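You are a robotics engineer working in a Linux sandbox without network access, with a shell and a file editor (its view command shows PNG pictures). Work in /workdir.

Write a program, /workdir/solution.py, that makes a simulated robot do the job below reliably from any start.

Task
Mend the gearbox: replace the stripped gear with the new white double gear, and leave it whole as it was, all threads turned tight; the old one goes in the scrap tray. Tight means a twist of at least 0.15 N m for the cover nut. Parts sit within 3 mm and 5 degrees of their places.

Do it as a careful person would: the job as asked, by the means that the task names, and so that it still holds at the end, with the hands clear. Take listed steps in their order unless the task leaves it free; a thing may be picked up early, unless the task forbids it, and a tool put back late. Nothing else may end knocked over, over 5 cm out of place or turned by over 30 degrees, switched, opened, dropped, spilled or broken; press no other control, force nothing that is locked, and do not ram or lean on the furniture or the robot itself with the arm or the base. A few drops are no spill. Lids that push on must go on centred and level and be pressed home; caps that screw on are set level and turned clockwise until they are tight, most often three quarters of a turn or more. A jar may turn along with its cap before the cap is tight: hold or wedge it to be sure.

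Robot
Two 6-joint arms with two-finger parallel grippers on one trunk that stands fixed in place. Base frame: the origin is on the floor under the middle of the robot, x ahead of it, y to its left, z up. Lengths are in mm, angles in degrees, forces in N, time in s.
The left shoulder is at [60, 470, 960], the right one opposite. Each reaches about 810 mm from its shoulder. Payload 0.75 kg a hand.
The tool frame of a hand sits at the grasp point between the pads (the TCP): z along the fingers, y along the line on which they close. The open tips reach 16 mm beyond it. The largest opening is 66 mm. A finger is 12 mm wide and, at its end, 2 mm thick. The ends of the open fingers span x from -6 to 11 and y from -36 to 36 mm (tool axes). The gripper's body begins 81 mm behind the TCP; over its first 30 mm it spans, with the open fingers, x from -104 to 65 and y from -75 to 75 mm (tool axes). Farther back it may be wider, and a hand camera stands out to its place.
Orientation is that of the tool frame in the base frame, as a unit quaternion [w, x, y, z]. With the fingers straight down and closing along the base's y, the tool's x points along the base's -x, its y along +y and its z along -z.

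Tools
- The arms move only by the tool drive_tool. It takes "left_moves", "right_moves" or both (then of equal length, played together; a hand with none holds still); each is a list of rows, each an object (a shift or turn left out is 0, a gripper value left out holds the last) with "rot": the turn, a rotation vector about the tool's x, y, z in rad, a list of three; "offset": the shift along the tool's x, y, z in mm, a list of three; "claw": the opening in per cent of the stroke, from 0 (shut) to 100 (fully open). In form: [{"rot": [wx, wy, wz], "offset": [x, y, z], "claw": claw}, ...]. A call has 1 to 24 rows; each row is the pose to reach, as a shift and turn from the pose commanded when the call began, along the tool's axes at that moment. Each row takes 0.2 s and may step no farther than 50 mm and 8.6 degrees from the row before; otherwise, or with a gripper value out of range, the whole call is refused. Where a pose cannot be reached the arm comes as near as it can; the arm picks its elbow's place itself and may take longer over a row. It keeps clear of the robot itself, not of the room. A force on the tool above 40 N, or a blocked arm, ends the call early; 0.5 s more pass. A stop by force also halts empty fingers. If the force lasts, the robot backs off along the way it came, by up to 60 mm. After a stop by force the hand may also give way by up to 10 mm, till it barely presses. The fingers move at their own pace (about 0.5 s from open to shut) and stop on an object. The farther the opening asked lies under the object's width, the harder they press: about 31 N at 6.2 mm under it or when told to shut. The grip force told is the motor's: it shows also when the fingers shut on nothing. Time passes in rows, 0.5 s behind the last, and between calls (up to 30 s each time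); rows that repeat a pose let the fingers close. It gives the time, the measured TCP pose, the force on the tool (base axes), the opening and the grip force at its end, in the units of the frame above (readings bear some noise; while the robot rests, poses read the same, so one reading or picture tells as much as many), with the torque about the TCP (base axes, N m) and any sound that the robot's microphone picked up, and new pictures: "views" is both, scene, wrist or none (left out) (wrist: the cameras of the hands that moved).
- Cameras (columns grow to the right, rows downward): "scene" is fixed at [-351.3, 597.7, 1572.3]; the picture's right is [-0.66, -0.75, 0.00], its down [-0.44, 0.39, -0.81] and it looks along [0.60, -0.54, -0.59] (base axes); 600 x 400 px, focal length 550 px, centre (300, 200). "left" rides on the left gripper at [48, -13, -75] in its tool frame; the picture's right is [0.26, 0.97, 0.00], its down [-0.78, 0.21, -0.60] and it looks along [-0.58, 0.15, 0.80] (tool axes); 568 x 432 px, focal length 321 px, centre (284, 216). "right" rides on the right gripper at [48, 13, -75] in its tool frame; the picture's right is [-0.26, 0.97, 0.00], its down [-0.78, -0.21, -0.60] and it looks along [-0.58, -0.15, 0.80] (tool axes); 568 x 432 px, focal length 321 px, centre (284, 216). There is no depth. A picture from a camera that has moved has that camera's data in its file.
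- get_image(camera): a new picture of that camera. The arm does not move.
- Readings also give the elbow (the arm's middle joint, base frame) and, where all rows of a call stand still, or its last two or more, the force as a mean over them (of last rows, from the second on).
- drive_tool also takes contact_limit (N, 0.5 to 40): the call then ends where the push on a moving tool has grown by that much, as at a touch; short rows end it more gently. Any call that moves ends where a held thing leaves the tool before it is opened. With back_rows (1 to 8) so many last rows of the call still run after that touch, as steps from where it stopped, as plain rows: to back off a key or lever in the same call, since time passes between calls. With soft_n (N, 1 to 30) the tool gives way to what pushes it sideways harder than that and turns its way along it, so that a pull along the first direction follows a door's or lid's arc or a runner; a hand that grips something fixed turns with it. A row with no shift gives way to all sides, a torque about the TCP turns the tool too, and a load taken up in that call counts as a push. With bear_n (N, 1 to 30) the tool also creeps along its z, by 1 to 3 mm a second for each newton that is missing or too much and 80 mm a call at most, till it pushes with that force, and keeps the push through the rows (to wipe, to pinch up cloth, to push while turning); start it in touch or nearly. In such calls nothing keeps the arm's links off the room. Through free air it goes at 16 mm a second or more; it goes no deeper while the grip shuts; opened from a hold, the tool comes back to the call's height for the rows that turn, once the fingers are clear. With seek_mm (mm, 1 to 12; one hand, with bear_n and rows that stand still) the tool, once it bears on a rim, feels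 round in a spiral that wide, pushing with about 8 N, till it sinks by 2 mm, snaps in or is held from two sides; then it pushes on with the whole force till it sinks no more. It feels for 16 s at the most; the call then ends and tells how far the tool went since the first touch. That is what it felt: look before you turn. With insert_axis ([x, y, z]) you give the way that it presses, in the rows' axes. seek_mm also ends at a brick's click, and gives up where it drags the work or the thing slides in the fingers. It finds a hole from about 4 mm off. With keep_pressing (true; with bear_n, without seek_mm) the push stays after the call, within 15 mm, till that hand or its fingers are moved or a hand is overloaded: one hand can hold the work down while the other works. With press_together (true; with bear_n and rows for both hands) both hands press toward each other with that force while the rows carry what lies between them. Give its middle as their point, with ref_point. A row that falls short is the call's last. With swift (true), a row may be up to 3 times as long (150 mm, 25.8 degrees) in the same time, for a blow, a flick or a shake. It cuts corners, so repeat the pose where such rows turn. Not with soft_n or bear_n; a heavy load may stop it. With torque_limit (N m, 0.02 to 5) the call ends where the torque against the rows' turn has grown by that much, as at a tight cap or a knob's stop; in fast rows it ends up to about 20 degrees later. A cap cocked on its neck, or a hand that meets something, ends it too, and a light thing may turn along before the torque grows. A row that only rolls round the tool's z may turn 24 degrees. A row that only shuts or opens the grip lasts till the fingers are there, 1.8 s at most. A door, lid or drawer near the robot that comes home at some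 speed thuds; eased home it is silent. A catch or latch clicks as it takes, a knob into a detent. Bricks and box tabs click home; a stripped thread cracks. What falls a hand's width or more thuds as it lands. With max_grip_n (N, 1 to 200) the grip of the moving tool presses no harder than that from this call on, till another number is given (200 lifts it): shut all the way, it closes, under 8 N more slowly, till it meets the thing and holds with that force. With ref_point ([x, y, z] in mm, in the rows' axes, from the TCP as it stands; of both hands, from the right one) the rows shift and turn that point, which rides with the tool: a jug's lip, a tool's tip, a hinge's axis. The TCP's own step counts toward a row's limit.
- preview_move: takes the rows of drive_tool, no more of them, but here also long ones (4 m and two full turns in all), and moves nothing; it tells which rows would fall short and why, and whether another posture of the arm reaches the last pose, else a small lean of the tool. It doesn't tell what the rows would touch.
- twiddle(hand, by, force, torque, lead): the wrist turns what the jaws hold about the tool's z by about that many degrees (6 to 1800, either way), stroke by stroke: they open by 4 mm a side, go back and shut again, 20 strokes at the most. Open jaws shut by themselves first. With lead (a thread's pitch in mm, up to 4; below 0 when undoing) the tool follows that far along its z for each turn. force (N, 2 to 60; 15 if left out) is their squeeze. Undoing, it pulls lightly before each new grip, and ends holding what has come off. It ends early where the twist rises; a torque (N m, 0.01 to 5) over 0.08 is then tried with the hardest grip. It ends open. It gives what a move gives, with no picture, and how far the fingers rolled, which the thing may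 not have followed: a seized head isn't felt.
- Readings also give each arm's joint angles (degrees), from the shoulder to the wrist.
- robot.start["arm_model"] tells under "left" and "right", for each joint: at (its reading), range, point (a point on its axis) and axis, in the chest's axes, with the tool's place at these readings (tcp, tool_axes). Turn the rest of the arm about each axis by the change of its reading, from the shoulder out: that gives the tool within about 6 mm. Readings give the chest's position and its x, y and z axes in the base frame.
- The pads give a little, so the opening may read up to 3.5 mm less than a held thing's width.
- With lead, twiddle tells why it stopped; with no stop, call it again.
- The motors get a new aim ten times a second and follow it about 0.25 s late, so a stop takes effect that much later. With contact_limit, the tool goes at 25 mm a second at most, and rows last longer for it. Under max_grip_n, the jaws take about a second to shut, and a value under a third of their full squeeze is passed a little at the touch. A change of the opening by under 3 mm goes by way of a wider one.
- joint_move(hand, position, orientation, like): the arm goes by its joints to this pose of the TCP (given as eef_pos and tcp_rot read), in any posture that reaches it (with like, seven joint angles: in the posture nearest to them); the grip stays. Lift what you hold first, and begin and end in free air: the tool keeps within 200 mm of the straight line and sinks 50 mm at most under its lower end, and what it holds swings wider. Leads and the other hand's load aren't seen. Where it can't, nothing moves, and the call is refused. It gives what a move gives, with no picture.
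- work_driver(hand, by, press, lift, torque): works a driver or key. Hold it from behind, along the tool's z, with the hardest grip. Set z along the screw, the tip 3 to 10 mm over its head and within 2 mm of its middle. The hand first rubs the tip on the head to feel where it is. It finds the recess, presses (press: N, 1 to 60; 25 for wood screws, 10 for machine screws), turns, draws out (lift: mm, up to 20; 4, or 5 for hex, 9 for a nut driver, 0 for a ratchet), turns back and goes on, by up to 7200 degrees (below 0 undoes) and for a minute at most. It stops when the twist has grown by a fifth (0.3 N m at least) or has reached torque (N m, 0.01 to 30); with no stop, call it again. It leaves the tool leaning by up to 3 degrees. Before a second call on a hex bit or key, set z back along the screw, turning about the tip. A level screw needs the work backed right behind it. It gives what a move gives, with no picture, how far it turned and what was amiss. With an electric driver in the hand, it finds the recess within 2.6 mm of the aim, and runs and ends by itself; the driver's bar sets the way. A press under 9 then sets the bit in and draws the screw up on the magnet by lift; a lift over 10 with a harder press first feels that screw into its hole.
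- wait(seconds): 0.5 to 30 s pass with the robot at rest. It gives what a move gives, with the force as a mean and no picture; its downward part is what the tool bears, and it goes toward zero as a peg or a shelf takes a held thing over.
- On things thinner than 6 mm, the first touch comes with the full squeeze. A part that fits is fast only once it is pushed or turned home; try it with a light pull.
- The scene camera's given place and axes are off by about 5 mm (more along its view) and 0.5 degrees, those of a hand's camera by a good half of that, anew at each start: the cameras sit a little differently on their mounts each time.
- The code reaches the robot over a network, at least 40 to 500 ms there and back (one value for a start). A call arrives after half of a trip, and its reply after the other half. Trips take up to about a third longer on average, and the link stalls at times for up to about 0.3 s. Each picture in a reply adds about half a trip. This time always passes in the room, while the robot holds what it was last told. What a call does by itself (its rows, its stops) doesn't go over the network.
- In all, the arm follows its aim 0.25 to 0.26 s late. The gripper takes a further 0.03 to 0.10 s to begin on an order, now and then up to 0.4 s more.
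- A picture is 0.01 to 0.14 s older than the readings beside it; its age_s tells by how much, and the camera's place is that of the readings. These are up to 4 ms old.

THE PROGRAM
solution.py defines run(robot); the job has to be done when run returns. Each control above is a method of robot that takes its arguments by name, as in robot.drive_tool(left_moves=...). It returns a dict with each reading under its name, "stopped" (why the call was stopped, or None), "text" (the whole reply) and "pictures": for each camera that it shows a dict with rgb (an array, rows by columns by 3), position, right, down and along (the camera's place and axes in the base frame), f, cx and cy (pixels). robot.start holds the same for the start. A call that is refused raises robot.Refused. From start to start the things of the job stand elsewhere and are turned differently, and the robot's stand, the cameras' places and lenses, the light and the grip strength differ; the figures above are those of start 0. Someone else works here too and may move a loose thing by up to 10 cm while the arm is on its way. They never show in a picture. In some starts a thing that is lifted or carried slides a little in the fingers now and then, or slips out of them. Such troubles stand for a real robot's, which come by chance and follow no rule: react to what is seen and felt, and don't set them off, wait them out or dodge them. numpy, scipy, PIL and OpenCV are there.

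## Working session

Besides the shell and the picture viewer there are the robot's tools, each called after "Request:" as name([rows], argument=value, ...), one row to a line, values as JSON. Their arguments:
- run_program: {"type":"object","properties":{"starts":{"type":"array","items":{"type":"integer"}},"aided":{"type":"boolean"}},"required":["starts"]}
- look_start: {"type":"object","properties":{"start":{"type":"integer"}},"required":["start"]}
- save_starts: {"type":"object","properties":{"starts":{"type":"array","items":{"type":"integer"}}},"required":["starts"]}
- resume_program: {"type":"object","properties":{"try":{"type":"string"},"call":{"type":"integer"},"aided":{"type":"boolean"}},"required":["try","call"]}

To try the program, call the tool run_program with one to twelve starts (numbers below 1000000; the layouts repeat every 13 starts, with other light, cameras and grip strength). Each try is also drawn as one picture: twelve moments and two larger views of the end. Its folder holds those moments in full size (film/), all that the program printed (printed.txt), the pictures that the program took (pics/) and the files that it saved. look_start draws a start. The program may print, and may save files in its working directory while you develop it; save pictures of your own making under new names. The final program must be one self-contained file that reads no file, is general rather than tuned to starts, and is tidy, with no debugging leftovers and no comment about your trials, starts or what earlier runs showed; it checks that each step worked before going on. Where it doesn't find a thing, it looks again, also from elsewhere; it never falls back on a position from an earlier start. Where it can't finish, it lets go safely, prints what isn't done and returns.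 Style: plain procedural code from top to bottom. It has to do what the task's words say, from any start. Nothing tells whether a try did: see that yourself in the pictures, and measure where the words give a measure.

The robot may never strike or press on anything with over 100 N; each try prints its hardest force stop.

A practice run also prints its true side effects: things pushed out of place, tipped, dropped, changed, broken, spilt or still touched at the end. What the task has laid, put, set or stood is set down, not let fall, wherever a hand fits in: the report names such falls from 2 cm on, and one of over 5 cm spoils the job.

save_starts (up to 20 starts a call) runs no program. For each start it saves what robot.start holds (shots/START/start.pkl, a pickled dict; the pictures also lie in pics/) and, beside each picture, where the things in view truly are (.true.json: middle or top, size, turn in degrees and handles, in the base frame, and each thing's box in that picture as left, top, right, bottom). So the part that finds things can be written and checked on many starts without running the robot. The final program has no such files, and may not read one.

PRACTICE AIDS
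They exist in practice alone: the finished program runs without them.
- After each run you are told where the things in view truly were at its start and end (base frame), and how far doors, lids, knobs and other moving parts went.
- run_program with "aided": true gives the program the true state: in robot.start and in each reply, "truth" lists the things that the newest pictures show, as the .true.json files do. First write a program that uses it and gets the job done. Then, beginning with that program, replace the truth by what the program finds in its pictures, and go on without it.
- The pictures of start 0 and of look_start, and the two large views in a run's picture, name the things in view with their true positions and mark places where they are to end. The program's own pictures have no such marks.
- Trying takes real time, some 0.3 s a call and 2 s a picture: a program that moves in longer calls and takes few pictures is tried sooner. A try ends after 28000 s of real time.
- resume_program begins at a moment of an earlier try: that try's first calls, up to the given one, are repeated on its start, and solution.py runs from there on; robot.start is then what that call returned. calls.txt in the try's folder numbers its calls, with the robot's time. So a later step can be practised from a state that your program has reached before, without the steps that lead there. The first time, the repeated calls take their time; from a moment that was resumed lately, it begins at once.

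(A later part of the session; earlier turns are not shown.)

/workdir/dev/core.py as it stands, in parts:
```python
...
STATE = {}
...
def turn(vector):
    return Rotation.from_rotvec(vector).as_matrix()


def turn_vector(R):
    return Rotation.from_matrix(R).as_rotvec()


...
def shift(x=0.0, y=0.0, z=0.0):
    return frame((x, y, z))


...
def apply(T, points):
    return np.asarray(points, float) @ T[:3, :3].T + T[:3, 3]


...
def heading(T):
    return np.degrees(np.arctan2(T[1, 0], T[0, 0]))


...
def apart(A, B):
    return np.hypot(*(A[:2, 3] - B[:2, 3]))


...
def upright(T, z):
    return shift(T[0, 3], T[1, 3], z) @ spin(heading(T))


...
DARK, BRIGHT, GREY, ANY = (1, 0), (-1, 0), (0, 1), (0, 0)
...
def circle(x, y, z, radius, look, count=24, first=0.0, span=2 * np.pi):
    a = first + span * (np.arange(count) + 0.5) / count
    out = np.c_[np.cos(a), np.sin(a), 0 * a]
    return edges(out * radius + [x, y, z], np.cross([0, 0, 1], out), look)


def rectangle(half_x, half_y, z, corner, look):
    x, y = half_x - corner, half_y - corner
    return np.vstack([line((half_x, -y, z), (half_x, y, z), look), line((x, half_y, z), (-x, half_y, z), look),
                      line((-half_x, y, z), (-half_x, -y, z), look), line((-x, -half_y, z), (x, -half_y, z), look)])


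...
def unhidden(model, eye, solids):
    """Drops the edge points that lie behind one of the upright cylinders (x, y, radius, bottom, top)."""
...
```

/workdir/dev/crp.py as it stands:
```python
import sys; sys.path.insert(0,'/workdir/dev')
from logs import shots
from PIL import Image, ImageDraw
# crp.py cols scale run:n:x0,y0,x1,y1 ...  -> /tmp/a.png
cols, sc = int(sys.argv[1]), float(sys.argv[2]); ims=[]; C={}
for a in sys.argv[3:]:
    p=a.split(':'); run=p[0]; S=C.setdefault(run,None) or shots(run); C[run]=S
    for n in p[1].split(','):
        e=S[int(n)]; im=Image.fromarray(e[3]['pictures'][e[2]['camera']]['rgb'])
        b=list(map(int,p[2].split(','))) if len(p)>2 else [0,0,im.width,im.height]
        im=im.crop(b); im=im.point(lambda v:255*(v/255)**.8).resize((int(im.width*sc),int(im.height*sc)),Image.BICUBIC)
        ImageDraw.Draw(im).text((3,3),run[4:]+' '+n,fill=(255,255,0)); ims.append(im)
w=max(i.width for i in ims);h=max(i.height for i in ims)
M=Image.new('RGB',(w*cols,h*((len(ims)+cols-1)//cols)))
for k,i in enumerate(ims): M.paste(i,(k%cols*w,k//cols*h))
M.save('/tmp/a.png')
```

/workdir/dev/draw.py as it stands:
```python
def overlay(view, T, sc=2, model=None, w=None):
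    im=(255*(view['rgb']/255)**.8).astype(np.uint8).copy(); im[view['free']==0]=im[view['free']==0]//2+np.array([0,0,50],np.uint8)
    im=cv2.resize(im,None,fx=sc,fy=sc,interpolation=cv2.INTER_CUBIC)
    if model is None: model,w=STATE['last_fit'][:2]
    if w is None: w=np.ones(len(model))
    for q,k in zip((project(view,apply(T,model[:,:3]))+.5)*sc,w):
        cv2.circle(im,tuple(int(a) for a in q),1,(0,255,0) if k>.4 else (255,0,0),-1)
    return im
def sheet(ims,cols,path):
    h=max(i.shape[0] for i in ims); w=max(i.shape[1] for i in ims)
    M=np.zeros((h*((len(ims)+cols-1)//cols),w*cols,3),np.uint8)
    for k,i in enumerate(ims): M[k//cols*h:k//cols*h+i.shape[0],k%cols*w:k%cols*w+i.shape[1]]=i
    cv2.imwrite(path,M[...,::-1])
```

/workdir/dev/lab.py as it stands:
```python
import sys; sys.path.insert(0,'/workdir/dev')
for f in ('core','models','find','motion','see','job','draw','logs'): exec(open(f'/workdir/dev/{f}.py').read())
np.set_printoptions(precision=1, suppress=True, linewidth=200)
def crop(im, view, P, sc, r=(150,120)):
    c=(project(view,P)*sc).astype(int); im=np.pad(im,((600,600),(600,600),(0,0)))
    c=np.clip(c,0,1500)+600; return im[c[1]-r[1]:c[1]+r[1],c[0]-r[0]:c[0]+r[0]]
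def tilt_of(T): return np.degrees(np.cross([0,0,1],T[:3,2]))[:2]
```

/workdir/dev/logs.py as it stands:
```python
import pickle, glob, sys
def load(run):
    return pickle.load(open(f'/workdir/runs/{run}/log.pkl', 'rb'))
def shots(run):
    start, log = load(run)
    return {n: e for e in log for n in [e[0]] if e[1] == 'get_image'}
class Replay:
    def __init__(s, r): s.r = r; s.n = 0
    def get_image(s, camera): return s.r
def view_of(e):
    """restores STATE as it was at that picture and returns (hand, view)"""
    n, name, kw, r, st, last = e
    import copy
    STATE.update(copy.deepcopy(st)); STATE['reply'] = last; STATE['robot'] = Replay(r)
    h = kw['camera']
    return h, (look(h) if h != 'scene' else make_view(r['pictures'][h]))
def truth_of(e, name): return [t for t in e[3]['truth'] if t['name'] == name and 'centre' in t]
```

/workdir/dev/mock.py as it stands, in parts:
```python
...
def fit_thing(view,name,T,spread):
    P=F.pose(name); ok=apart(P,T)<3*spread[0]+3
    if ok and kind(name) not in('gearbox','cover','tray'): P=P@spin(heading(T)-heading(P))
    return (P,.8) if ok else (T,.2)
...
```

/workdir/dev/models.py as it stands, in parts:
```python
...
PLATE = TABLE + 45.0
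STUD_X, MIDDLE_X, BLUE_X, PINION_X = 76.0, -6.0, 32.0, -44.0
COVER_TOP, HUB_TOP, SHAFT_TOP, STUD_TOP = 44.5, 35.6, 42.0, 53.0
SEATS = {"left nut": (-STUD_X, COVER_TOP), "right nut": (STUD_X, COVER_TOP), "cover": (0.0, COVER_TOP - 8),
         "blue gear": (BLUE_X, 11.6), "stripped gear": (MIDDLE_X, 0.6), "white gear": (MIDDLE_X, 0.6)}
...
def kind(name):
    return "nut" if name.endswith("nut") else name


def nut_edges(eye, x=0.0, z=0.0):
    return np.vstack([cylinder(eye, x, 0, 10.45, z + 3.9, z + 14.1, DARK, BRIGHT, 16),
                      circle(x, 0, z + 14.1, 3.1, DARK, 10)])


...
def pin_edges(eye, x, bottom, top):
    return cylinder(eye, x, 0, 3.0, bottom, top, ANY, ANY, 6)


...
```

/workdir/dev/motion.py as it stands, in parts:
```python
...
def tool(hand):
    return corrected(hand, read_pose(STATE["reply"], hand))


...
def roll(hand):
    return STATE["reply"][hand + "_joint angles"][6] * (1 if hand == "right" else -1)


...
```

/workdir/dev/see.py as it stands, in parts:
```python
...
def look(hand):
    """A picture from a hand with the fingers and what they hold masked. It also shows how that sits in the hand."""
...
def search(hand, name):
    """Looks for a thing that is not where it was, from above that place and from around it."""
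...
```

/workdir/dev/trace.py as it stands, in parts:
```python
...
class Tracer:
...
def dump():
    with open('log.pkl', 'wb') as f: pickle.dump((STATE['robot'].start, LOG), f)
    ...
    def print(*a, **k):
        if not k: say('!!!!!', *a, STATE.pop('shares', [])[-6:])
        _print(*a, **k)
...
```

```bash
cd /workdir; cat > /tmp/e0.py <<'EOF'
import pickle,numpy as np,collections
np.set_printoptions(precision=2,suppress=True,linewidth=200)
D=collections.defaultdict(list)
for s in (1,2,6):
    for hand,dist,mode,k,e in pickle.load(open(f'/workdir/runs/014_start{s}/e0.pkl','rb')):
        if mode in('hop','slow','slant'):
            if k>0: D[(dist,mode)].append(e)
        else: D[(dist,mode,k)].append(e)
for k,v in D.items(): v=np.array(v); print(k,'rms',np.sqrt((v**2).mean(0)),'max',np.abs(v).max(0))
EOF
python /tmp/e0.py
```

```text
(565, 'hop') rms [1.34 0.87 4.5 ] max [2.74 1.83 9.7 ]
(565, 'slow') rms [1.29 1.18 6.84] max [ 2.51  2.21 16.4 ]
(565, 'slant') rms [1.06 1.23 1.73] max [2.13 2.86 4.7 ]
(565, 'wrist', -1) rms [1.57 1.61 0.  ] max [1.97 2.46 0.  ]
(565, 'wrist', 0) rms [1.09 0.72 2.76] max [2.19 1.55 4.6 ]
(565, 'wrist', 1) rms [0.73 0.49 3.18] max [1.62 0.93 6.3 ]
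(565, 'wrist', 2) rms [0.68 0.42 3.77] max [1.2  0.89 6.6 ]
(565, 'wrist', 3) rms [0.7  0.33 4.27] max [1.2  0.63 7.8 ]
(565, 'shift', -1) rms [1.65 1.44 0.  ] max [1.97 2.19 0.  ]
(565, 'shift', 0) rms [1.24 1.37 3.36] max [1.77 2.33 7.8 ]
(565, 'shift', 1) rms [0.85 0.94 4.31] max [1.67 1.61 7.5 ]
(565, 'shift', 2) rms [0.69 0.49 4.02] max [1.6  0.92 6.8 ]
(565, 'shift', 3) rms [0.91 0.58 3.59] max [1.83 1.   6.3 ]
(400, 'hop') rms [1.3  0.95 0.69] max [2.99 1.57 1.3 ]
(400, 'slow') rms [0.61 0.75 0.69] max [1.09 1.79 1.4 ]
(400, 'slant') rms [1.93 0.87 1.96] max [3.17 1.61 3.7 ]
(400, 'wrist', -1) rms [1.17 1.74 0.  ] max [2.03 2.42 0.  ]
(400, 'wrist', 0) rms [0.82 0.8  1.38] max [2.03 1.44 1.8 ]
(400, 'wrist', 1) rms [0.6  0.73 1.95] max [1.18 1.48 2.8 ]
(400, 'wrist', 2) rms [0.79 0.51 2.28] max [2.23 0.96 3.1 ]
(400, 'wrist', 3) rms [0.57 0.52 2.68] max [1.31 0.85 3.5 ]
(400, 'shift', -1) rms [0.67 1.31 0.  ] max [1.06 1.53 0.  ]
(400, 'shift', 0) rms [0.48 1.26 1.29] max [0.95 1.67 2.1 ]
(400, 'shift', 1) rms [0.9  0.59 2.05] max [1.43 0.92 3.  ]
(400, 'shift', 2) rms [1.01 0.54 2.63] max [1.64 1.2  4.3 ]
(400, 'shift', 3) rms [1.08 0.55 3.51] max [1.71 1.2  5.6 ]
(620, 'hop') rms [1.63 1.25 6.4 ] max [ 4.01  2.5  15.7 ]
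(620, 'slow') rms [1.07 1.15 4.8 ] max [2.23 2.34 9.3 ]
(620, 'slant') rms [0.94 0.97 2.18] max [2.12 1.65 5.6 ]
(620, 'wrist', -1) rms [1.51 0.7  0.  ] max [2.13 0.96 0.  ]
(620, 'wrist', 0) rms [0.91 0.5  2.03] max [1.71 0.89 5.4 ]
(620, 'wrist', 1) rms [0.49 0.48 2.37] max [1.13 0.87 5.8 ]
(620, 'wrist', 2) rms [0.82 0.5  2.72] max [1.97 0.87 6.8 ]
(620, 'wrist', 3) rms [0.47 0.55 2.84] max [1.13 1.06 6.7 ]
(620, 'shift', -1) rms [1.38 1.29 0.  ] max [2.33 2.23 0.  ]
(620, 'shift', 0) rms [1.47 1.34 2.79] max [2.97 2.31 6.6 ]
(620, 'shift', 1) rms [0.56 0.97 3.41] max [1.08 1.88 6.7 ]
(620, 'shift', 2) rms [0.79 0.57 3.96] max [1.89 1.1  6.6 ]
(620, 'shift', 3) rms [0.6  0.44 3.72] max [1.08 0.81 6.3 ]
```

```bash
cd /workdir; cat > /tmp/e0.py <<'EOF'
import pickle,numpy as np,collections
np.set_printoptions(precision=1,suppress=True,linewidth=200)
for s in (1,2):
    last=None
    for hand,dist,mode,k,e in pickle.load(open(f'/workdir/runs/014_start{s}/e0.pkl','rb')):
        if dist!=565: continue
        if k==(0 if mode in('hop','slow','slant') else -1): print('\n',s,mode,end=' ')
        print('(%.1f %.1f %.1f)'%tuple(e),end=' ')
EOF
python /tmp/e0.py
```

```text
 1 hop (-0.2 0.6 1.0) (0.6 0.4 -0.2) (-1.0 -0.9 -9.7) (-0.1 -0.2 -5.0) (-2.7 1.4 -4.0) (2.3 -0.6 2.2) 
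 1 slow (-1.8 -1.1 -1.9) (2.5 0.8 16.4) (-0.8 0.2 -1.0) (1.4 -0.8 2.1) (-0.4 -0.7 -1.8) (-1.0 1.0 -8.6) 
 1 slant (-1.2 1.1 8.6) (-1.5 -0.7 -1.7) (1.5 0.5 -0.1) (-0.7 1.8 -0.6) (-0.4 -0.9 -0.8) (0.1 -0.8 2.3) 
 1 wrist (1.1 2.5 0.0) (-1.1 1.5 -3.2) (-0.8 -0.9 -6.3) (-1.2 -0.3 -6.6) (-0.8 0.6 -6.6) 
 1 wrist (1.4 -0.7 0.0) (0.6 0.4 -1.3) (-0.4 0.6 -2.4) (-0.6 0.4 -2.7) (-0.6 0.4 -2.8) 
 1 wrist (-2.0 0.4 0.0) (-2.2 -0.1 -1.1) (0.5 0.3 -1.3) (0.7 0.1 -2.0) (-0.4 -0.0 -3.1) 
 1 wrist (-1.6 -1.9 0.0) (-1.1 -0.0 -0.2) (-0.4 -0.2 -3.0) (-0.4 -0.2 -3.0) (-0.4 -0.1 -2.9) 
 1 shift (-1.7 2.2 0.0) (-1.7 1.6 -0.2) (1.7 -0.6 5.7) (0.2 -0.6 2.9) (-0.0 -0.6 2.5) 
 1 shift (-1.0 1.6 0.0) (-0.9 1.7 0.0) (-0.5 1.1 0.7) (0.2 -0.7 1.9) (0.6 -0.8 2.6) 
 1 shift (2.0 -0.7 0.0) (-1.4 0.3 -7.8) (-1.1 0.3 -7.5) (-0.2 0.2 -5.0) (1.8 0.2 -1.3) 
 1 shift (-1.8 -0.7 0.0) (-1.8 -0.6 -0.2) (0.0 -0.5 2.5) (0.5 0.4 2.8) (0.6 0.5 2.9) 
 2 hop (0.0 0.2 -0.4) (-0.6 -0.1 -2.1) (-0.1 -0.6 -5.7) (-2.5 -0.5 -8.4) (0.8 1.8 -1.3) (0.2 -0.6 -1.1) 
 2 slow (0.1 -0.6 0.9) (-0.2 -0.2 6.9) (1.2 2.1 3.1) (-1.1 -0.0 -1.6) (2.5 -2.2 9.1) (-0.7 0.0 -5.9) 
 2 slant (-2.5 2.4 1.0) (0.3 -0.2 2.8) (0.5 0.3 -1.3) (-1.2 -1.5 -0.5) (0.5 0.7 1.1) (-0.3 0.5 -0.6) 
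 2 wrist (1.1 2.5 0.0) (-1.3 0.8 -4.6) (-0.6 0.3 -3.7) (-0.4 -0.0 -4.9) (0.1 0.1 -4.7) 
 2 wrist (1.4 -0.7 0.0) (1.1 0.5 -0.9) (-0.8 0.2 -0.6) (-0.6 0.2 0.1) (-0.3 0.3 1.8) 
 2 wrist (-2.0 0.4 0.0) (-1.0 0.5 -4.5) (-0.3 0.2 -3.4) (0.1 -0.9 -6.6) (-1.2 0.2 -7.8) 
 2 wrist (-1.6 -1.9 0.0) (-0.8 -0.2 0.9) (-0.3 -0.2 1.1) (0.8 0.1 1.2) (1.0 0.1 1.2) 
 2 shift (-1.7 2.2 0.0) (-0.5 2.3 1.7) (0.5 1.5 3.8) (0.3 -0.9 3.9) (0.4 -1.0 3.9) 
 2 shift (-1.0 1.6 0.0) (-1.0 1.6 -0.5) (-0.8 1.3 -0.4) (1.2 -0.1 4.3) (1.2 -0.7 4.2) 
 2 shift (2.0 -0.7 0.0) (-0.4 -0.7 -5.6) (-0.2 0.3 -5.0) (-0.2 0.3 -4.8) (-0.1 0.4 -4.5) 
 2 shift (-1.8 -0.7 0.0) (-1.6 -0.5 -2.1) (0.4 0.0 -0.9) (0.4 0.1 -1.1) (0.3 0.2 -1.4) 
```

```bash
cd /workdir; cat > /tmp/l2.py <<'EOF'
import re,glob,numpy as np
for f in sorted(glob.glob('/workdir/runs/013_*/trace.txt')):
    last=''; seq=[]
    for l in open(f):
        if '#' in l and 'gearbox' in l:
            m=re.search(r'lean \[(.*?)\]',l); t=re.search(r'T\((.*?)\)',l); cur=(m[1] if m else '',t[1] if t else '')
            if seq: print(f[-16:-10],hand,'%d'%R,'lean',last[0],'|',' '.join(seq),'|',last[1],'->',cur[1]); seq=[]
            last=cur
        m=re.match(r' *(\d+) t=\d+ (\w) (\S+) \[(.*?)\] off \[(.*?)\].* w (\S+) ',l)
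        if m and m[3].startswith('unscrew') and float(m[6])<25:
            hand=m[2]; p=np.array(m[4].split(),float); o=np.array(m[5].split(),float); sh=np.array([60,470 if m[2]=='l' else -470]); r=p[:2]-sh; R=np.hypot(*r); r/=R; t=np.array([-r[1],r[0]])
            seq.append('%.0f,%.0f'%(o[:2]@r,o[:2]@t))
EOF
python /tmp/l2.py
```

```text
start1 l 448 lean  1.2 -1.  | -1,1 -1,0 -0,0 -1,0 -1,0 -1,0 -1,1 -1,-0 | 338 27 769 y-68 t0 -> 337 27 769 y-68 t0
start1 r 522 lean 0.8 0.3 | 1,-3 2,-4 1,-4 1,-4 0,-5 0,0 | 337 27 769 y-68 t0 -> 351 30 769 y-58 t0
start1 r 543 lean  1.3 -0.7 | -1,-1 -1,-1 -2,-1 | 351 30 769 y-58 t0 -> 351 30 769 y-58 t0
start2 l 537 lean -1.4  1.7 | 1,-0 0,-0 0,-0 0,0 0,-0 0,-0 -0,-0 0,-0 | 440 39 769 y-104 t0 -> 440 39 769 y-104 t0
start2 r 565 lean -0.3 -4.7 | 1,-4 1,-5 1,-6 1,-5 4,-6 2,-4 3,-6 1,-5 | 440 39 769 y-104 t0 -> 440 40 769 y-102 t0
start3 l 577 lean -0.8 -0.6 | -0,1 -0,1 0,1 0,1 0,1 -1,1 -0,0 0,0 | 434 -48 769 y-88 t0 -> 433 -48 769 y-88 t0
start3 r 512 lean -0.3 -1.4 | 0,-2 2,-4 2,-5 2,-6 2,-6 1,-6 4,-9 1,-5 | 433 -48 769 y-88 t0 -> 429 -56 773 y-91 t2
start4 l 353 lean -0.7  2.  | -1,2 -1,1 -0,1 0,1 1,1 0,1 0,1 1,1 | 313 184 769 y-108 t0 -> 313 184 769 y-108 t0
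start4 l 429 lean -0.3  2.4 | -1,1 -1,2 -0,2 -1,2 -0,2 0,2 -0,2 -0,2 | 313 184 769 y-108 t0 -> 314 185 769 y-108 t0
start5 l 539 lean 0.3 0.3 | -1,1 -1,1 -0,0 -0,0 -0,0 -0,0 0,-0 -0,0 | 411 13 769 y-109 t0 -> 411 12 769 y-109 t0
start5 r 528 lean -0.6  2.8 | -1,-1 -0,-2 -0,-2 0,-2 0,-2 0,-2 -0,-2 -0,-2 | 411 12 769 y-109 t0 -> 411 12 769 y-109 t0
start7 r 582 lean 0.9 1.1 | 3,-1 1,-0 1,0 0,0 1,0 0,0 1,-0 1,-0 | 448 -148 769 y-130 t0 -> 445 -142 769 y-134 t0
start7 r 435 lean 0.4 1.2 | -1,-2 1,-4 0,-4 0,-4 0,-5 0,-5 1,-5 1,-5 | 445 -142 769 y-134 t0 -> 446 -142 769 y-132 t0
```

```bash
cd /workdir
python dev/crp.py 3 1.1 013_start5:6x 2>/dev/null; python - <<'EOF'
import sys; sys.path.insert(0,'/workdir/dev')
from logs import shots
print(sorted(shots('013_start5'))[:12])
EOF
python dev/crp.py 3 1.1 013_start5:7,9,13 013_start7:13,142,149
```

```text
[2, 4, 7, 9, 11, 13, 15, 17, 19, 21, 23, 44]
```

View /tmp/a.png

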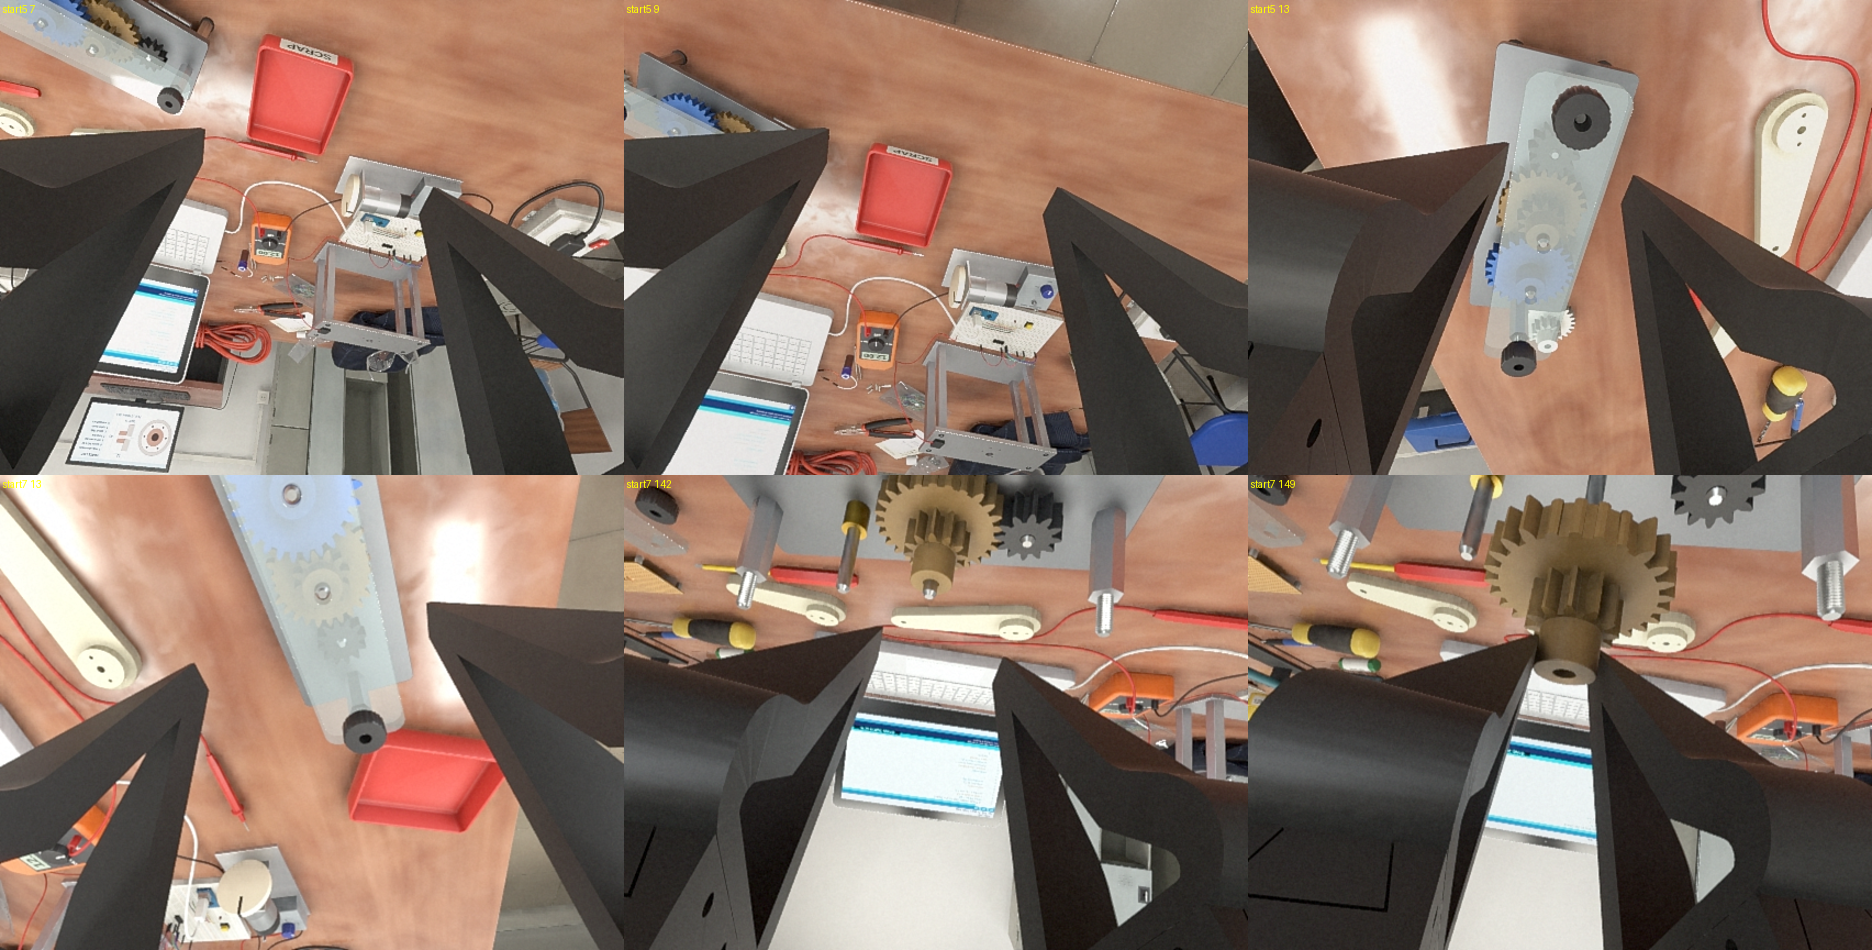

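```bash
cd /workdir; free -g | head -2; cat > /tmp/ds.py <<'EOF'
exec(open('/workdir/dev/lab.py').read())
import copy
out=[]
for s in (1,2,3,4,5,7):
    run=f'013_start{s}'; start,log=load(run)
    for i,e in enumerate(log[:-1]):
        if e[1]!='get_image' or e[2]['camera']=='scene' or e[0]<12: continue
        h=e[2]['camera']; a,b=e[4],log[i+1][4]
        if np.allclose(a['where']['gearbox'],b['where']['gearbox']): continue
        out.append(dict(run=s,n=e[0],hand=h,state=b,pic=e[3]['pictures'][h],last={k:v for k,v in e[5].items() if k not in('pictures','truth')},truth=e[3]['truth'],before=a))
pickle.dump(out,open('/tmp/ds.pkl','wb')); print(len(out))
EOF
python /tmp/ds.py
cat > /tmp/ev.py <<'EOF'
exec(open('/workdir/dev/lab.py').read())
import copy,collections
DS=pickle.load(open('/tmp/ds.pkl','rb'))
def lv(d): return np.degrees(turn_vector(d['state'][d['hand']]['lean']))
MED={}
for d in DS:
    if not d['state'][d['hand']]['holds']: MED.setdefault((d['run'],d['hand']),[]).append(np.r_[lv(d),d['state'][d['hand']]['rise']])
MED={k:np.median(v,0) for k,v in MED.items()}
def setup(d):
    st=copy.deepcopy(d['state']); st['fitted']=set(d['before']['fitted']); STATE.update(st); STATE['reply']=d['last']; h=d['hand']; STATE['robot']=Replay({'pictures':{h:d['pic']}})
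    t0=tool(h); m=MED[d['run'],h]; STATE[h]['lean']=turn(np.radians(m[:3])); STATE[h]['rise']=m[3]
    v=look(h); return h,v,upright(STATE['where']['gearbox'],PLATE)
def evaluate(sel,spread=(2.5,2.5,1.5,1.5)):
    R=collections.defaultdict(list); sh=[]
    for d in sel:
        h,v,T0=setup(d); T,s=fit_thing(v,'gearbox',T0,spread); R[d['run'],h].append(np.r_[tilt_of(T),T[2,3]-PLATE]); sh.append(s)
    dev=np.vstack([np.array(v)-np.median(v,0) for v in R.values() if len(v)>2])
    return 'share %.3f rms %s p90 %s'%(np.mean(sh),np.round(np.sqrt((dev**2).mean(0)),2).tolist(),np.round(np.percentile(np.abs(dev),90,axis=0),2).tolist())
ok=lambda d: np.abs(lv(d)-MED.get((d['run'],d['hand']),np.ones(4)*99)[:3]).max()<3.5
covered=[d for d in DS if not d['state'][d['hand']]['holds'] and 'cover' in d['before']['fitted'] and ok(d)]
bare=[d for d in DS if not d['state'][d['hand']]['holds'] and 'cover' not in d['before']['fitted'] and ok(d)]
EOF
cat > /tmp/ev1.py <<'EOF'
exec(open('/tmp/ev.py').read())
print(len(covered),len(bare))
P=dict(t=0,cb=0,hubs=1,tops=0)
def slab(eye,hx,hy,bottom,top,corner,look,both):
    o=rectangle(hx,hy,top,corner,look); near=((eye-o[:,:3])*np.cross(o[:,3:6],[0,0,1])).sum(1)>0
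    low=o[near].copy(); low[:,2]=bottom
    return np.vstack([o if both else o[~near],low])
def box_edges(eye):
    fitted = STATE["fitted"]
    model = [slab(eye,88.2,36.1,-P['t'],0,4,GREY,False)]
    solids = [(PINION_X, 0, 14, 1, 13)]
    for name in ("left nut", "right nut"):
        x = SEATS[name][0]
        solids.append((x, 0, 5.5, 0, 36))
        if name in fitted:
            z = COVER_TOP + STATE["slack"][name]
            model.append(nut_edges(eye, x, z))
            solids.append((x, 0, 9.9, z + 4.5, z + 13.5))
        else:
            model.append(pin_edges(eye, x, COVER_TOP if "cover" in fitted else 38, STUD_TOP - 1.5))
    if "cover" in fitted and P['cb']>=0:
        model.append(slab(eye,88,22,COVER_TOP-8*(P['cb']>0),COVER_TOP,8,ANY,P['cb']==2))
    for x, names in ((MIDDLE_X, {"stripped gear", "white gear"}), (BLUE_X, {"blue gear"})):
        if names & fitted:
            z = SEATS[min(names)][1]
            if P['hubs'] or 'cover' not in fitted: model.append(circle(x, 0, HUB_TOP, 8.9, ANY))
            solids.append((x, 0, 28, z, z + 10))
        if "cover" not in fitted:
            model.append(pin_edges(eye, x, HUB_TOP if names & fitted else 14, SHAFT_TOP - 1.2))
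    return unhidden(np.vstack(model), eye, solids)
import time; t=time.time()
for upd in ({},{'t':2},{'t':3},{'t':4},{'t':3,'cb':1},{'cb':2},{'cb':-1},{'cb':2,'hubs':0},{'cb':1}):
    P.update(upd); print(P,evaluate(covered[::2]),'%.0f'%(time.time()-t),flush=True)
EOF
python /tmp/ev1.py
```

```text
               total        used        free      shared  buff/cache   available
Mem:               3           0           3           0           0           3
321
114 51
{'t': 0, 'cb': 0, 'hubs': 1, 'tops': 0} share 0.732 rms [0.22, 0.46, 0.36] p90 [0.35, 0.55, 0.52] 4
{'t': 2, 'cb': 0, 'hubs': 1, 'tops': 0} share 0.726 rms [0.3, 0.51, 0.43] p90 [0.56, 0.66, 0.79] 8
{'t': 3, 'cb': 0, 'hubs': 1, 'tops': 0} share 0.719 rms [0.32, 0.52, 0.53] p90 [0.48, 0.86, 0.96] 13
{'t': 4, 'cb': 0, 'hubs': 1, 'tops': 0} share 0.713 rms [0.43, 0.59, 0.61] p90 [0.78, 1.08, 1.13] 16
{'t': 3, 'cb': 1, 'hubs': 1, 'tops': 0} share 0.719 rms [0.43, 0.55, 0.5] p90 [0.68, 1.1, 0.99] 20
{'t': 3, 'cb': 2, 'hubs': 1, 'tops': 0} share 0.718 rms [0.33, 0.54, 0.55] p90 [0.59, 0.95, 0.96] 24
{'t': 3, 'cb': -1, 'hubs': 1, 'tops': 0} share 0.702 rms [0.36, 0.49, 1.22] p90 [0.59, 0.57, 2.09] 28
{'t': 3, 'cb': 2, 'hubs': 0, 'tops': 0} share 0.764 rms [0.44, 0.62, 0.55] p90 [0.84, 1.17, 0.93] 32
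{'t': 3, 'cb': 1, 'hubs': 0, 'tops': 0} share 0.766 rms [0.5, 0.62, 0.46] p90 [0.83, 1.2, 0.92] 35
```

```bash
cd /workdir; cat > /tmp/v3.py <<'EOF'
exec(open('/tmp/ev.py').read())
ims=[]
for run,n in ((5,15),(1,52),(5,58),(2,54),(3,58),(4,53)):
    d=[d for d in DS if d['run']==run and d['n']==n][0]; h,v,T0=setup(d); T,s=fit_thing(v,'gearbox',T0,(2.5,1.5,.5,1.5))
    x=min((-76,76),key=lambda x:apart(T@shift(x),v['tool']))
    v['rgb']=np.asarray(d['pic']['rgb'],float); ims.append(crop(overlay(v,T,3.5),v,apply(T,[x*1.08,0,30]),3.5,(300,230)))
sheet(ims,3,'/tmp/a.png')
EOF
python /tmp/v3.py
```

```text
(no output)
```

View /tmp/a.png

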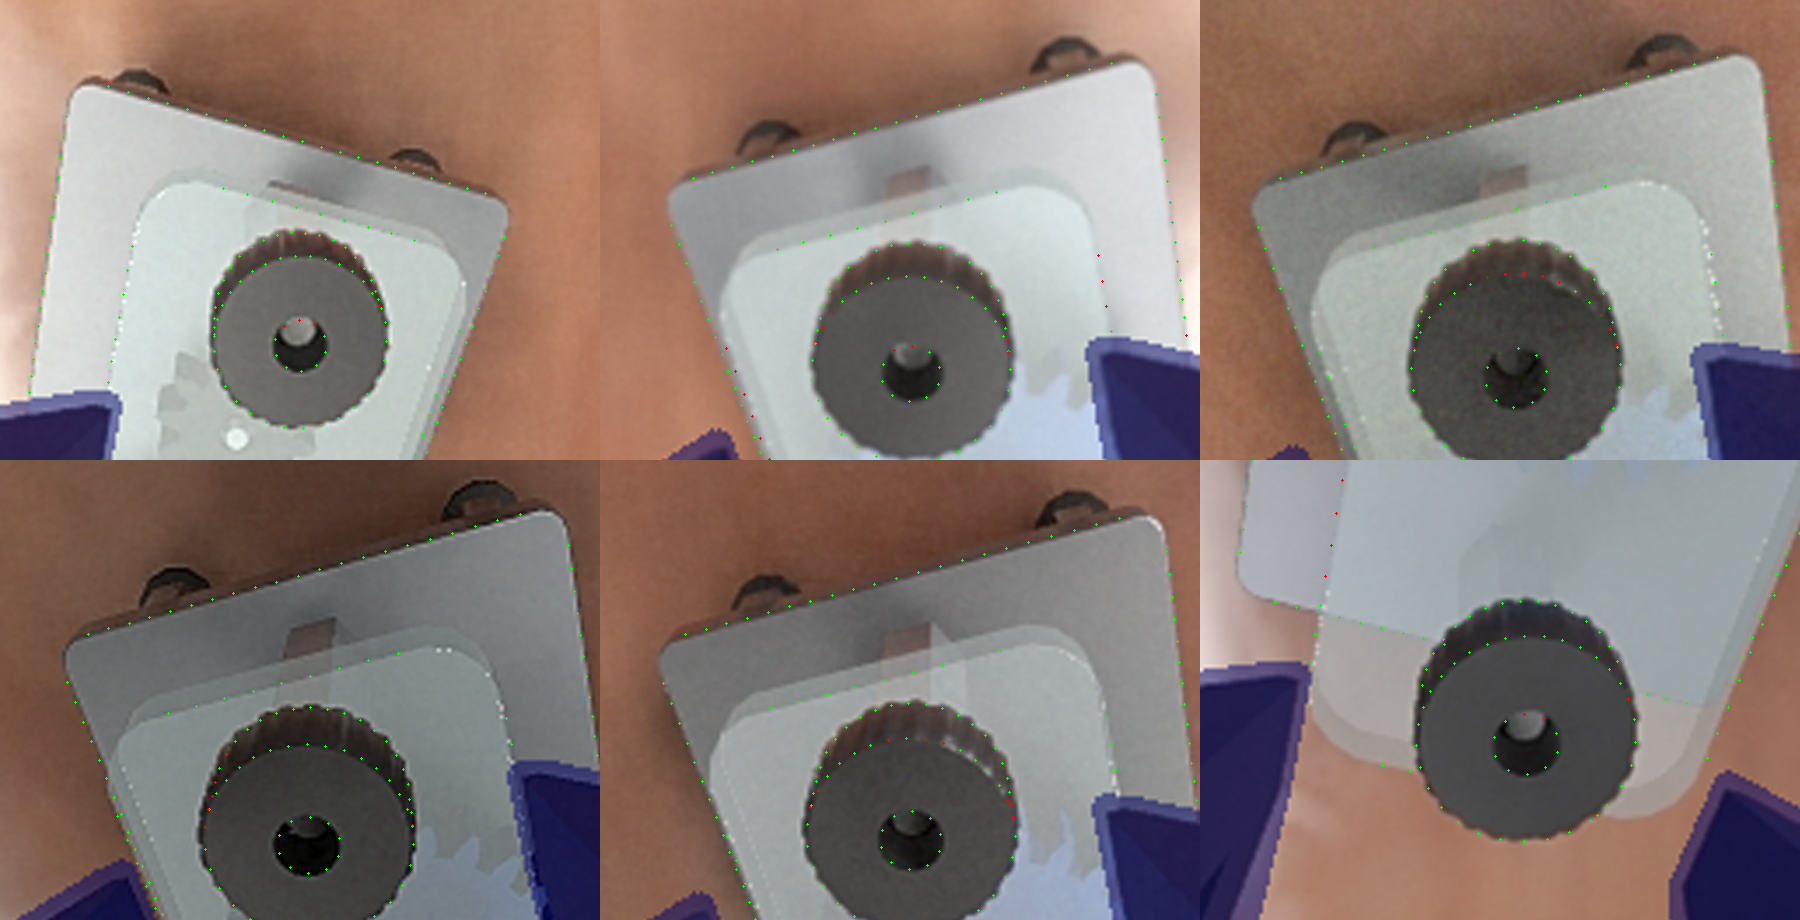

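```bash
cd /workdir; cat > /tmp/ev2.py <<'EOF'
exec(open('/tmp/ev1.py').read().split('import time')[0])
def slab(eye,hx,hy,bottom,top,corner,look,both):
    return np.vstack([rectangle(hx,hy,z,corner,look) for z in {top,bottom}])
nutheld=[d for d in DS if kind(d['state'][d['hand']]['holds'] or '')=='nut' and ok(d)]
for upd in ({},{'cb':2},{'hubs':0},{'cb':0}):
    P.update(upd); print(P,evaluate(covered),'| nut held',evaluate(nutheld),flush=True)
EOF
python /tmp/ev2.py
```

```text
114 51
{'t': 0, 'cb': 0, 'hubs': 1, 'tops': 0} share 0.732 rms [0.29, 0.49, 0.4] p90 [0.42, 0.69, 0.67] | nut held share 0.785 rms [0.95, 1.12, 2.61] p90 [1.54, 1.85, 4.96]
{'t': 0, 'cb': 2, 'hubs': 1, 'tops': 0} share 0.682 rms [0.24, 0.51, 0.41] p90 [0.4, 0.62, 0.65] | nut held share 0.774 rms [0.37, 0.29, 2.14] p90 [0.67, 0.39, 4.07]
{'t': 0, 'cb': 2, 'hubs': 0, 'tops': 0} share 0.710 rms [0.3, 0.58, 0.49] p90 [0.47, 0.88, 0.71] | nut held share 0.792 rms [0.58, 0.71, 2.48] p90 [0.72, 0.68, 4.23]
{'t': 0, 'cb': 0, 'hubs': 0, 'tops': 0} share 0.780 rms [0.31, 0.51, 0.39] p90 [0.47, 0.78, 0.65] | nut held share 0.820 rms [0.78, 1.02, 2.86] p90 [1.56, 1.75, 5.06]
```

```bash
cd /workdir; cat > /tmp/ev3.py <<'EOF'
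exec(open('/tmp/ev2.py').read().split('for upd')[0])
P.update(cb=2)
for d in DS:
    st=d['state'][d['hand']]
    if d['run'] in (2,5) and 'cover' in d['before']['fitted'] and (d['n']<90 or d['n']>235) and d['n'] not in range(258,300) and d['n']<330:
        h,v,T0=setup(d); T,s=fit_thing(v,'gearbox',T0,(3,1.5,1.5,1.5)); T2,s2=fit_thing(v,'gearbox',T0,(3,1.5,.3,1.5))
        print(d['run'],d['n'],h,st['holds'],'roll %d z %d'%(roll(h),v['tool'][2,3]),tilt_of(T),T[:3,3]-[0,0,PLATE],'%.2f'%s,'|',T2[:3,3]-[0,0,PLATE],'%.1f %.2f'%(heading(T2),s2),[t['centre'][:2] for t in d['truth'] if t['name']=='gearbox frame'])
EOF
python /tmp/ev3.py
```

```text
114 51
2 13 left None roll 60 z 896 [0.5 0.4] [437.4  39.2   0.2] 0.73 | [437.4  39.2   0.2] -105.4 0.73 [[440.0, 39.0]]
2 15 left None roll 61 z 855 [0.4 0.6] [437.3  38.7  -0.1] 0.73 | [437.3  38.7  -0.1] -105.6 0.73 [[440.0, 39.0]]
2 17 left None roll 62 z 829 [0.2 0.6] [437.2  38.2   0.1] 0.69 | [437.2  38.2   0.1] -105.7 0.69 [[440.0, 39.0]]
2 19 left None roll 62 z 829 [0.3 0.6] [437.2  38.3   0.3] 0.72 | [437.2  38.3   0.3] -105.7 0.72 [[440.0, 39.0]]
2 40 left left nut roll 0 z 851 [0.6 1. ] [437.2  38.9  -0.1] 0.82 | [437.2  38.9   0. ] -105.4 0.82 [[440.0, 39.0]]
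2 52 right None roll -23 z 892 [-0.1  0.3] [441.1  31.2  -0.4] 0.78 | [441.1  31.2  -0.4] -105.4 0.78 [[440.0, 39.0]]
2 54 right None roll -26 z 852 [-0. -0.] [441.8  32.6   0.9] 0.78 | [441.8  32.6   0.9] -105.5 0.78 [[440.0, 39.0]]
2 56 right None roll -26 z 831 [0.1 0.4] [441.7  33.1   0.8] 0.75 | [441.7  33.1   0.8] -105.6 0.75 [[440.0, 39.0]]
2 77 right right nut roll 0 z 851 [ 0.  -0.6] [442.7  33.5   0.8] 0.86 | [442.6  33.5   0.4] -103.7 0.88 [[440.0, 40.0]]
2 89 left None roll 52 z 879 [-0.2 -0.4] [439.4  38.4   0.1] 0.65 | [439.4  38.4   0.1] -103.1 0.65 [[440.0, 40.0]]
2 307 right right nut roll 0 z 909 [0.3 0.2] [441.7  32.4   2.4] 0.79 | [441.7  32.3   2.4] -103.1 0.78 [[441.0, 39.0]]
2 309 right right nut roll -2 z 856 [0.4 0.9] [443.1  33.2   1.1] 0.87 | [443.2  33.2   1.1] -103.7 0.83 [[441.0, 39.0]]
2 311 right right nut roll -2 z 834 [0.5 0.7] [444.2  33.3   1. ] 0.86 | [444.3  33.1   1.8] -104.1 0.82 [[441.0, 39.0]]
2 313 right right nut roll -2 z 834 [0.4 0.5] [444.6  32.5   1.3] 0.88 | [444.6  32.5   1.3] -103.6 0.89 [[441.0, 39.0]]
2 315 right right nut roll -2 z 833 [0.1 0.6] [441.8  25.9  -0.5] 0.89 | [441.8  25.9  -0.4] -106.0 0.88 [[437.0, 32.0]]
2 317 right right nut roll -2 z 852 [0.1 0.7] [442.2  25.3  -0.8] 0.83 | [442.2  25.3  -0.8] -106.1 0.83 [[437.0, 32.0]]
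2 319 right right nut roll -3 z 838 [0.1 0.6] [442.2  25.5  -1.2] 0.92 | [442.2  25.5  -1.1] -106.1 0.91 [[437.0, 32.0]]
2 321 right right nut roll -3 z 830 [0.5 0.1] [440.1  25.1  -0.6] 0.91 | [440.1  25.   -0.7] -105.2 0.91 [[435.0, 31.0]]
2 324 right right nut roll -2 z 861 [0.6 0. ] [439.7  24.7  -0.3] 0.84 | [439.7  24.6  -0.5] -105.1 0.84 [[435.0, 31.0]]
2 326 right right nut roll -2 z 852 [ 0.5 -0. ] [440.2  24.3  -0.8] 0.87 | [440.2  24.2  -0.9] -105.2 0.87 [[435.0, 31.0]]
2 328 right right nut roll -2 z 842 [0.4 0. ] [440.9  24.1  -1.4] 0.89 | [440.9  24.1  -1.5] -105.3 0.89 [[435.0, 31.0]]
5 13 left None roll 59 z 877 [-0.6 -1.3] [413.3  10.4   0.5] 0.71 | [413.2  10.5   0.6] -107.0 0.71 [[411.0, 13.0]]
5 15 left None roll 60 z 883 [-0.1  0.2] [412.2  10.7   0.3] 0.73 | [412.2  10.7   0.3] -107.0 0.73 [[411.0, 13.0]]
5 17 left None roll 60 z 851 [-0.1 -0. ] [412.7  10.8   0.4] 0.78 | [412.7  10.8   0.4] -107.0 0.78 [[411.0, 13.0]]
5 19 left None roll 61 z 833 [-0.3 -0.6] [413.3  10.6   0.1] 0.73 | [413.2  10.6   0.1] -106.9 0.73 [[411.0, 13.0]]
5 21 left None roll 61 z 829 [-0.1  0.1] [412.8  11.    0.3] 0.71 | [412.8  11.    0.4] -106.9 0.71 [[411.0, 13.0]]
5 23 left None roll 60 z 830 [-0.1 -0. ] [413.1  11.    0.5] 0.67 | [413.1  11.    0.5] -106.9 0.67 [[411.0, 13.0]]
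5 44 left left nut roll 0 z 852 [ 0.8 -0.2] [413.7  11.5   0.6] 0.79 | [413.6  11.1   0.6] -107.1 0.79 [[411.0, 12.0]]
5 56 right None roll -19 z 891 [-0.2  0. ] [410.9  15.3  -0.1] 0.70 | [410.9  15.3  -0.1] -110.7 0.70 [[411.0, 12.0]]
5 58 right None roll -17 z 856 [-0.  0.] [410.5  15.4   0. ] 0.71 | [410.5  15.4   0. ] -110.7 0.71 [[411.0, 12.0]]
5 60 right None roll -16 z 829 [-0.4 -1.6] [411.9  15.6  -0.2] 0.63 | [410.9  15.8   0. ] -110.7 0.61 [[411.0, 12.0]]
5 81 right right nut roll -1 z 851 [0.1 0.6] [410.9  15.6   0.7] 0.85 | [410.9  15.6   0.8] -110.6 0.85 [[411.0, 12.0]]
5 242 left None roll 54 z 855 [0.1 0.5] [411.   11.2   0.1] 0.70 | [411.   11.2   0.2] -107.2 0.70 [[411.0, 12.0]]
5 254 right right nut roll 0 z 872 [0.4 0.8] [411.6  15.3   1.4] 0.80 | [411.6  15.3   1.4] -110.8 0.80 [[411.0, 12.0]]
5 256 right right nut roll 0 z 852 [-0.4 -2.2] [411.2  14.9   5. ] 0.77 | [411.6  15.1   3.2] -111.4 0.69 [[411.0, 12.0]]
```

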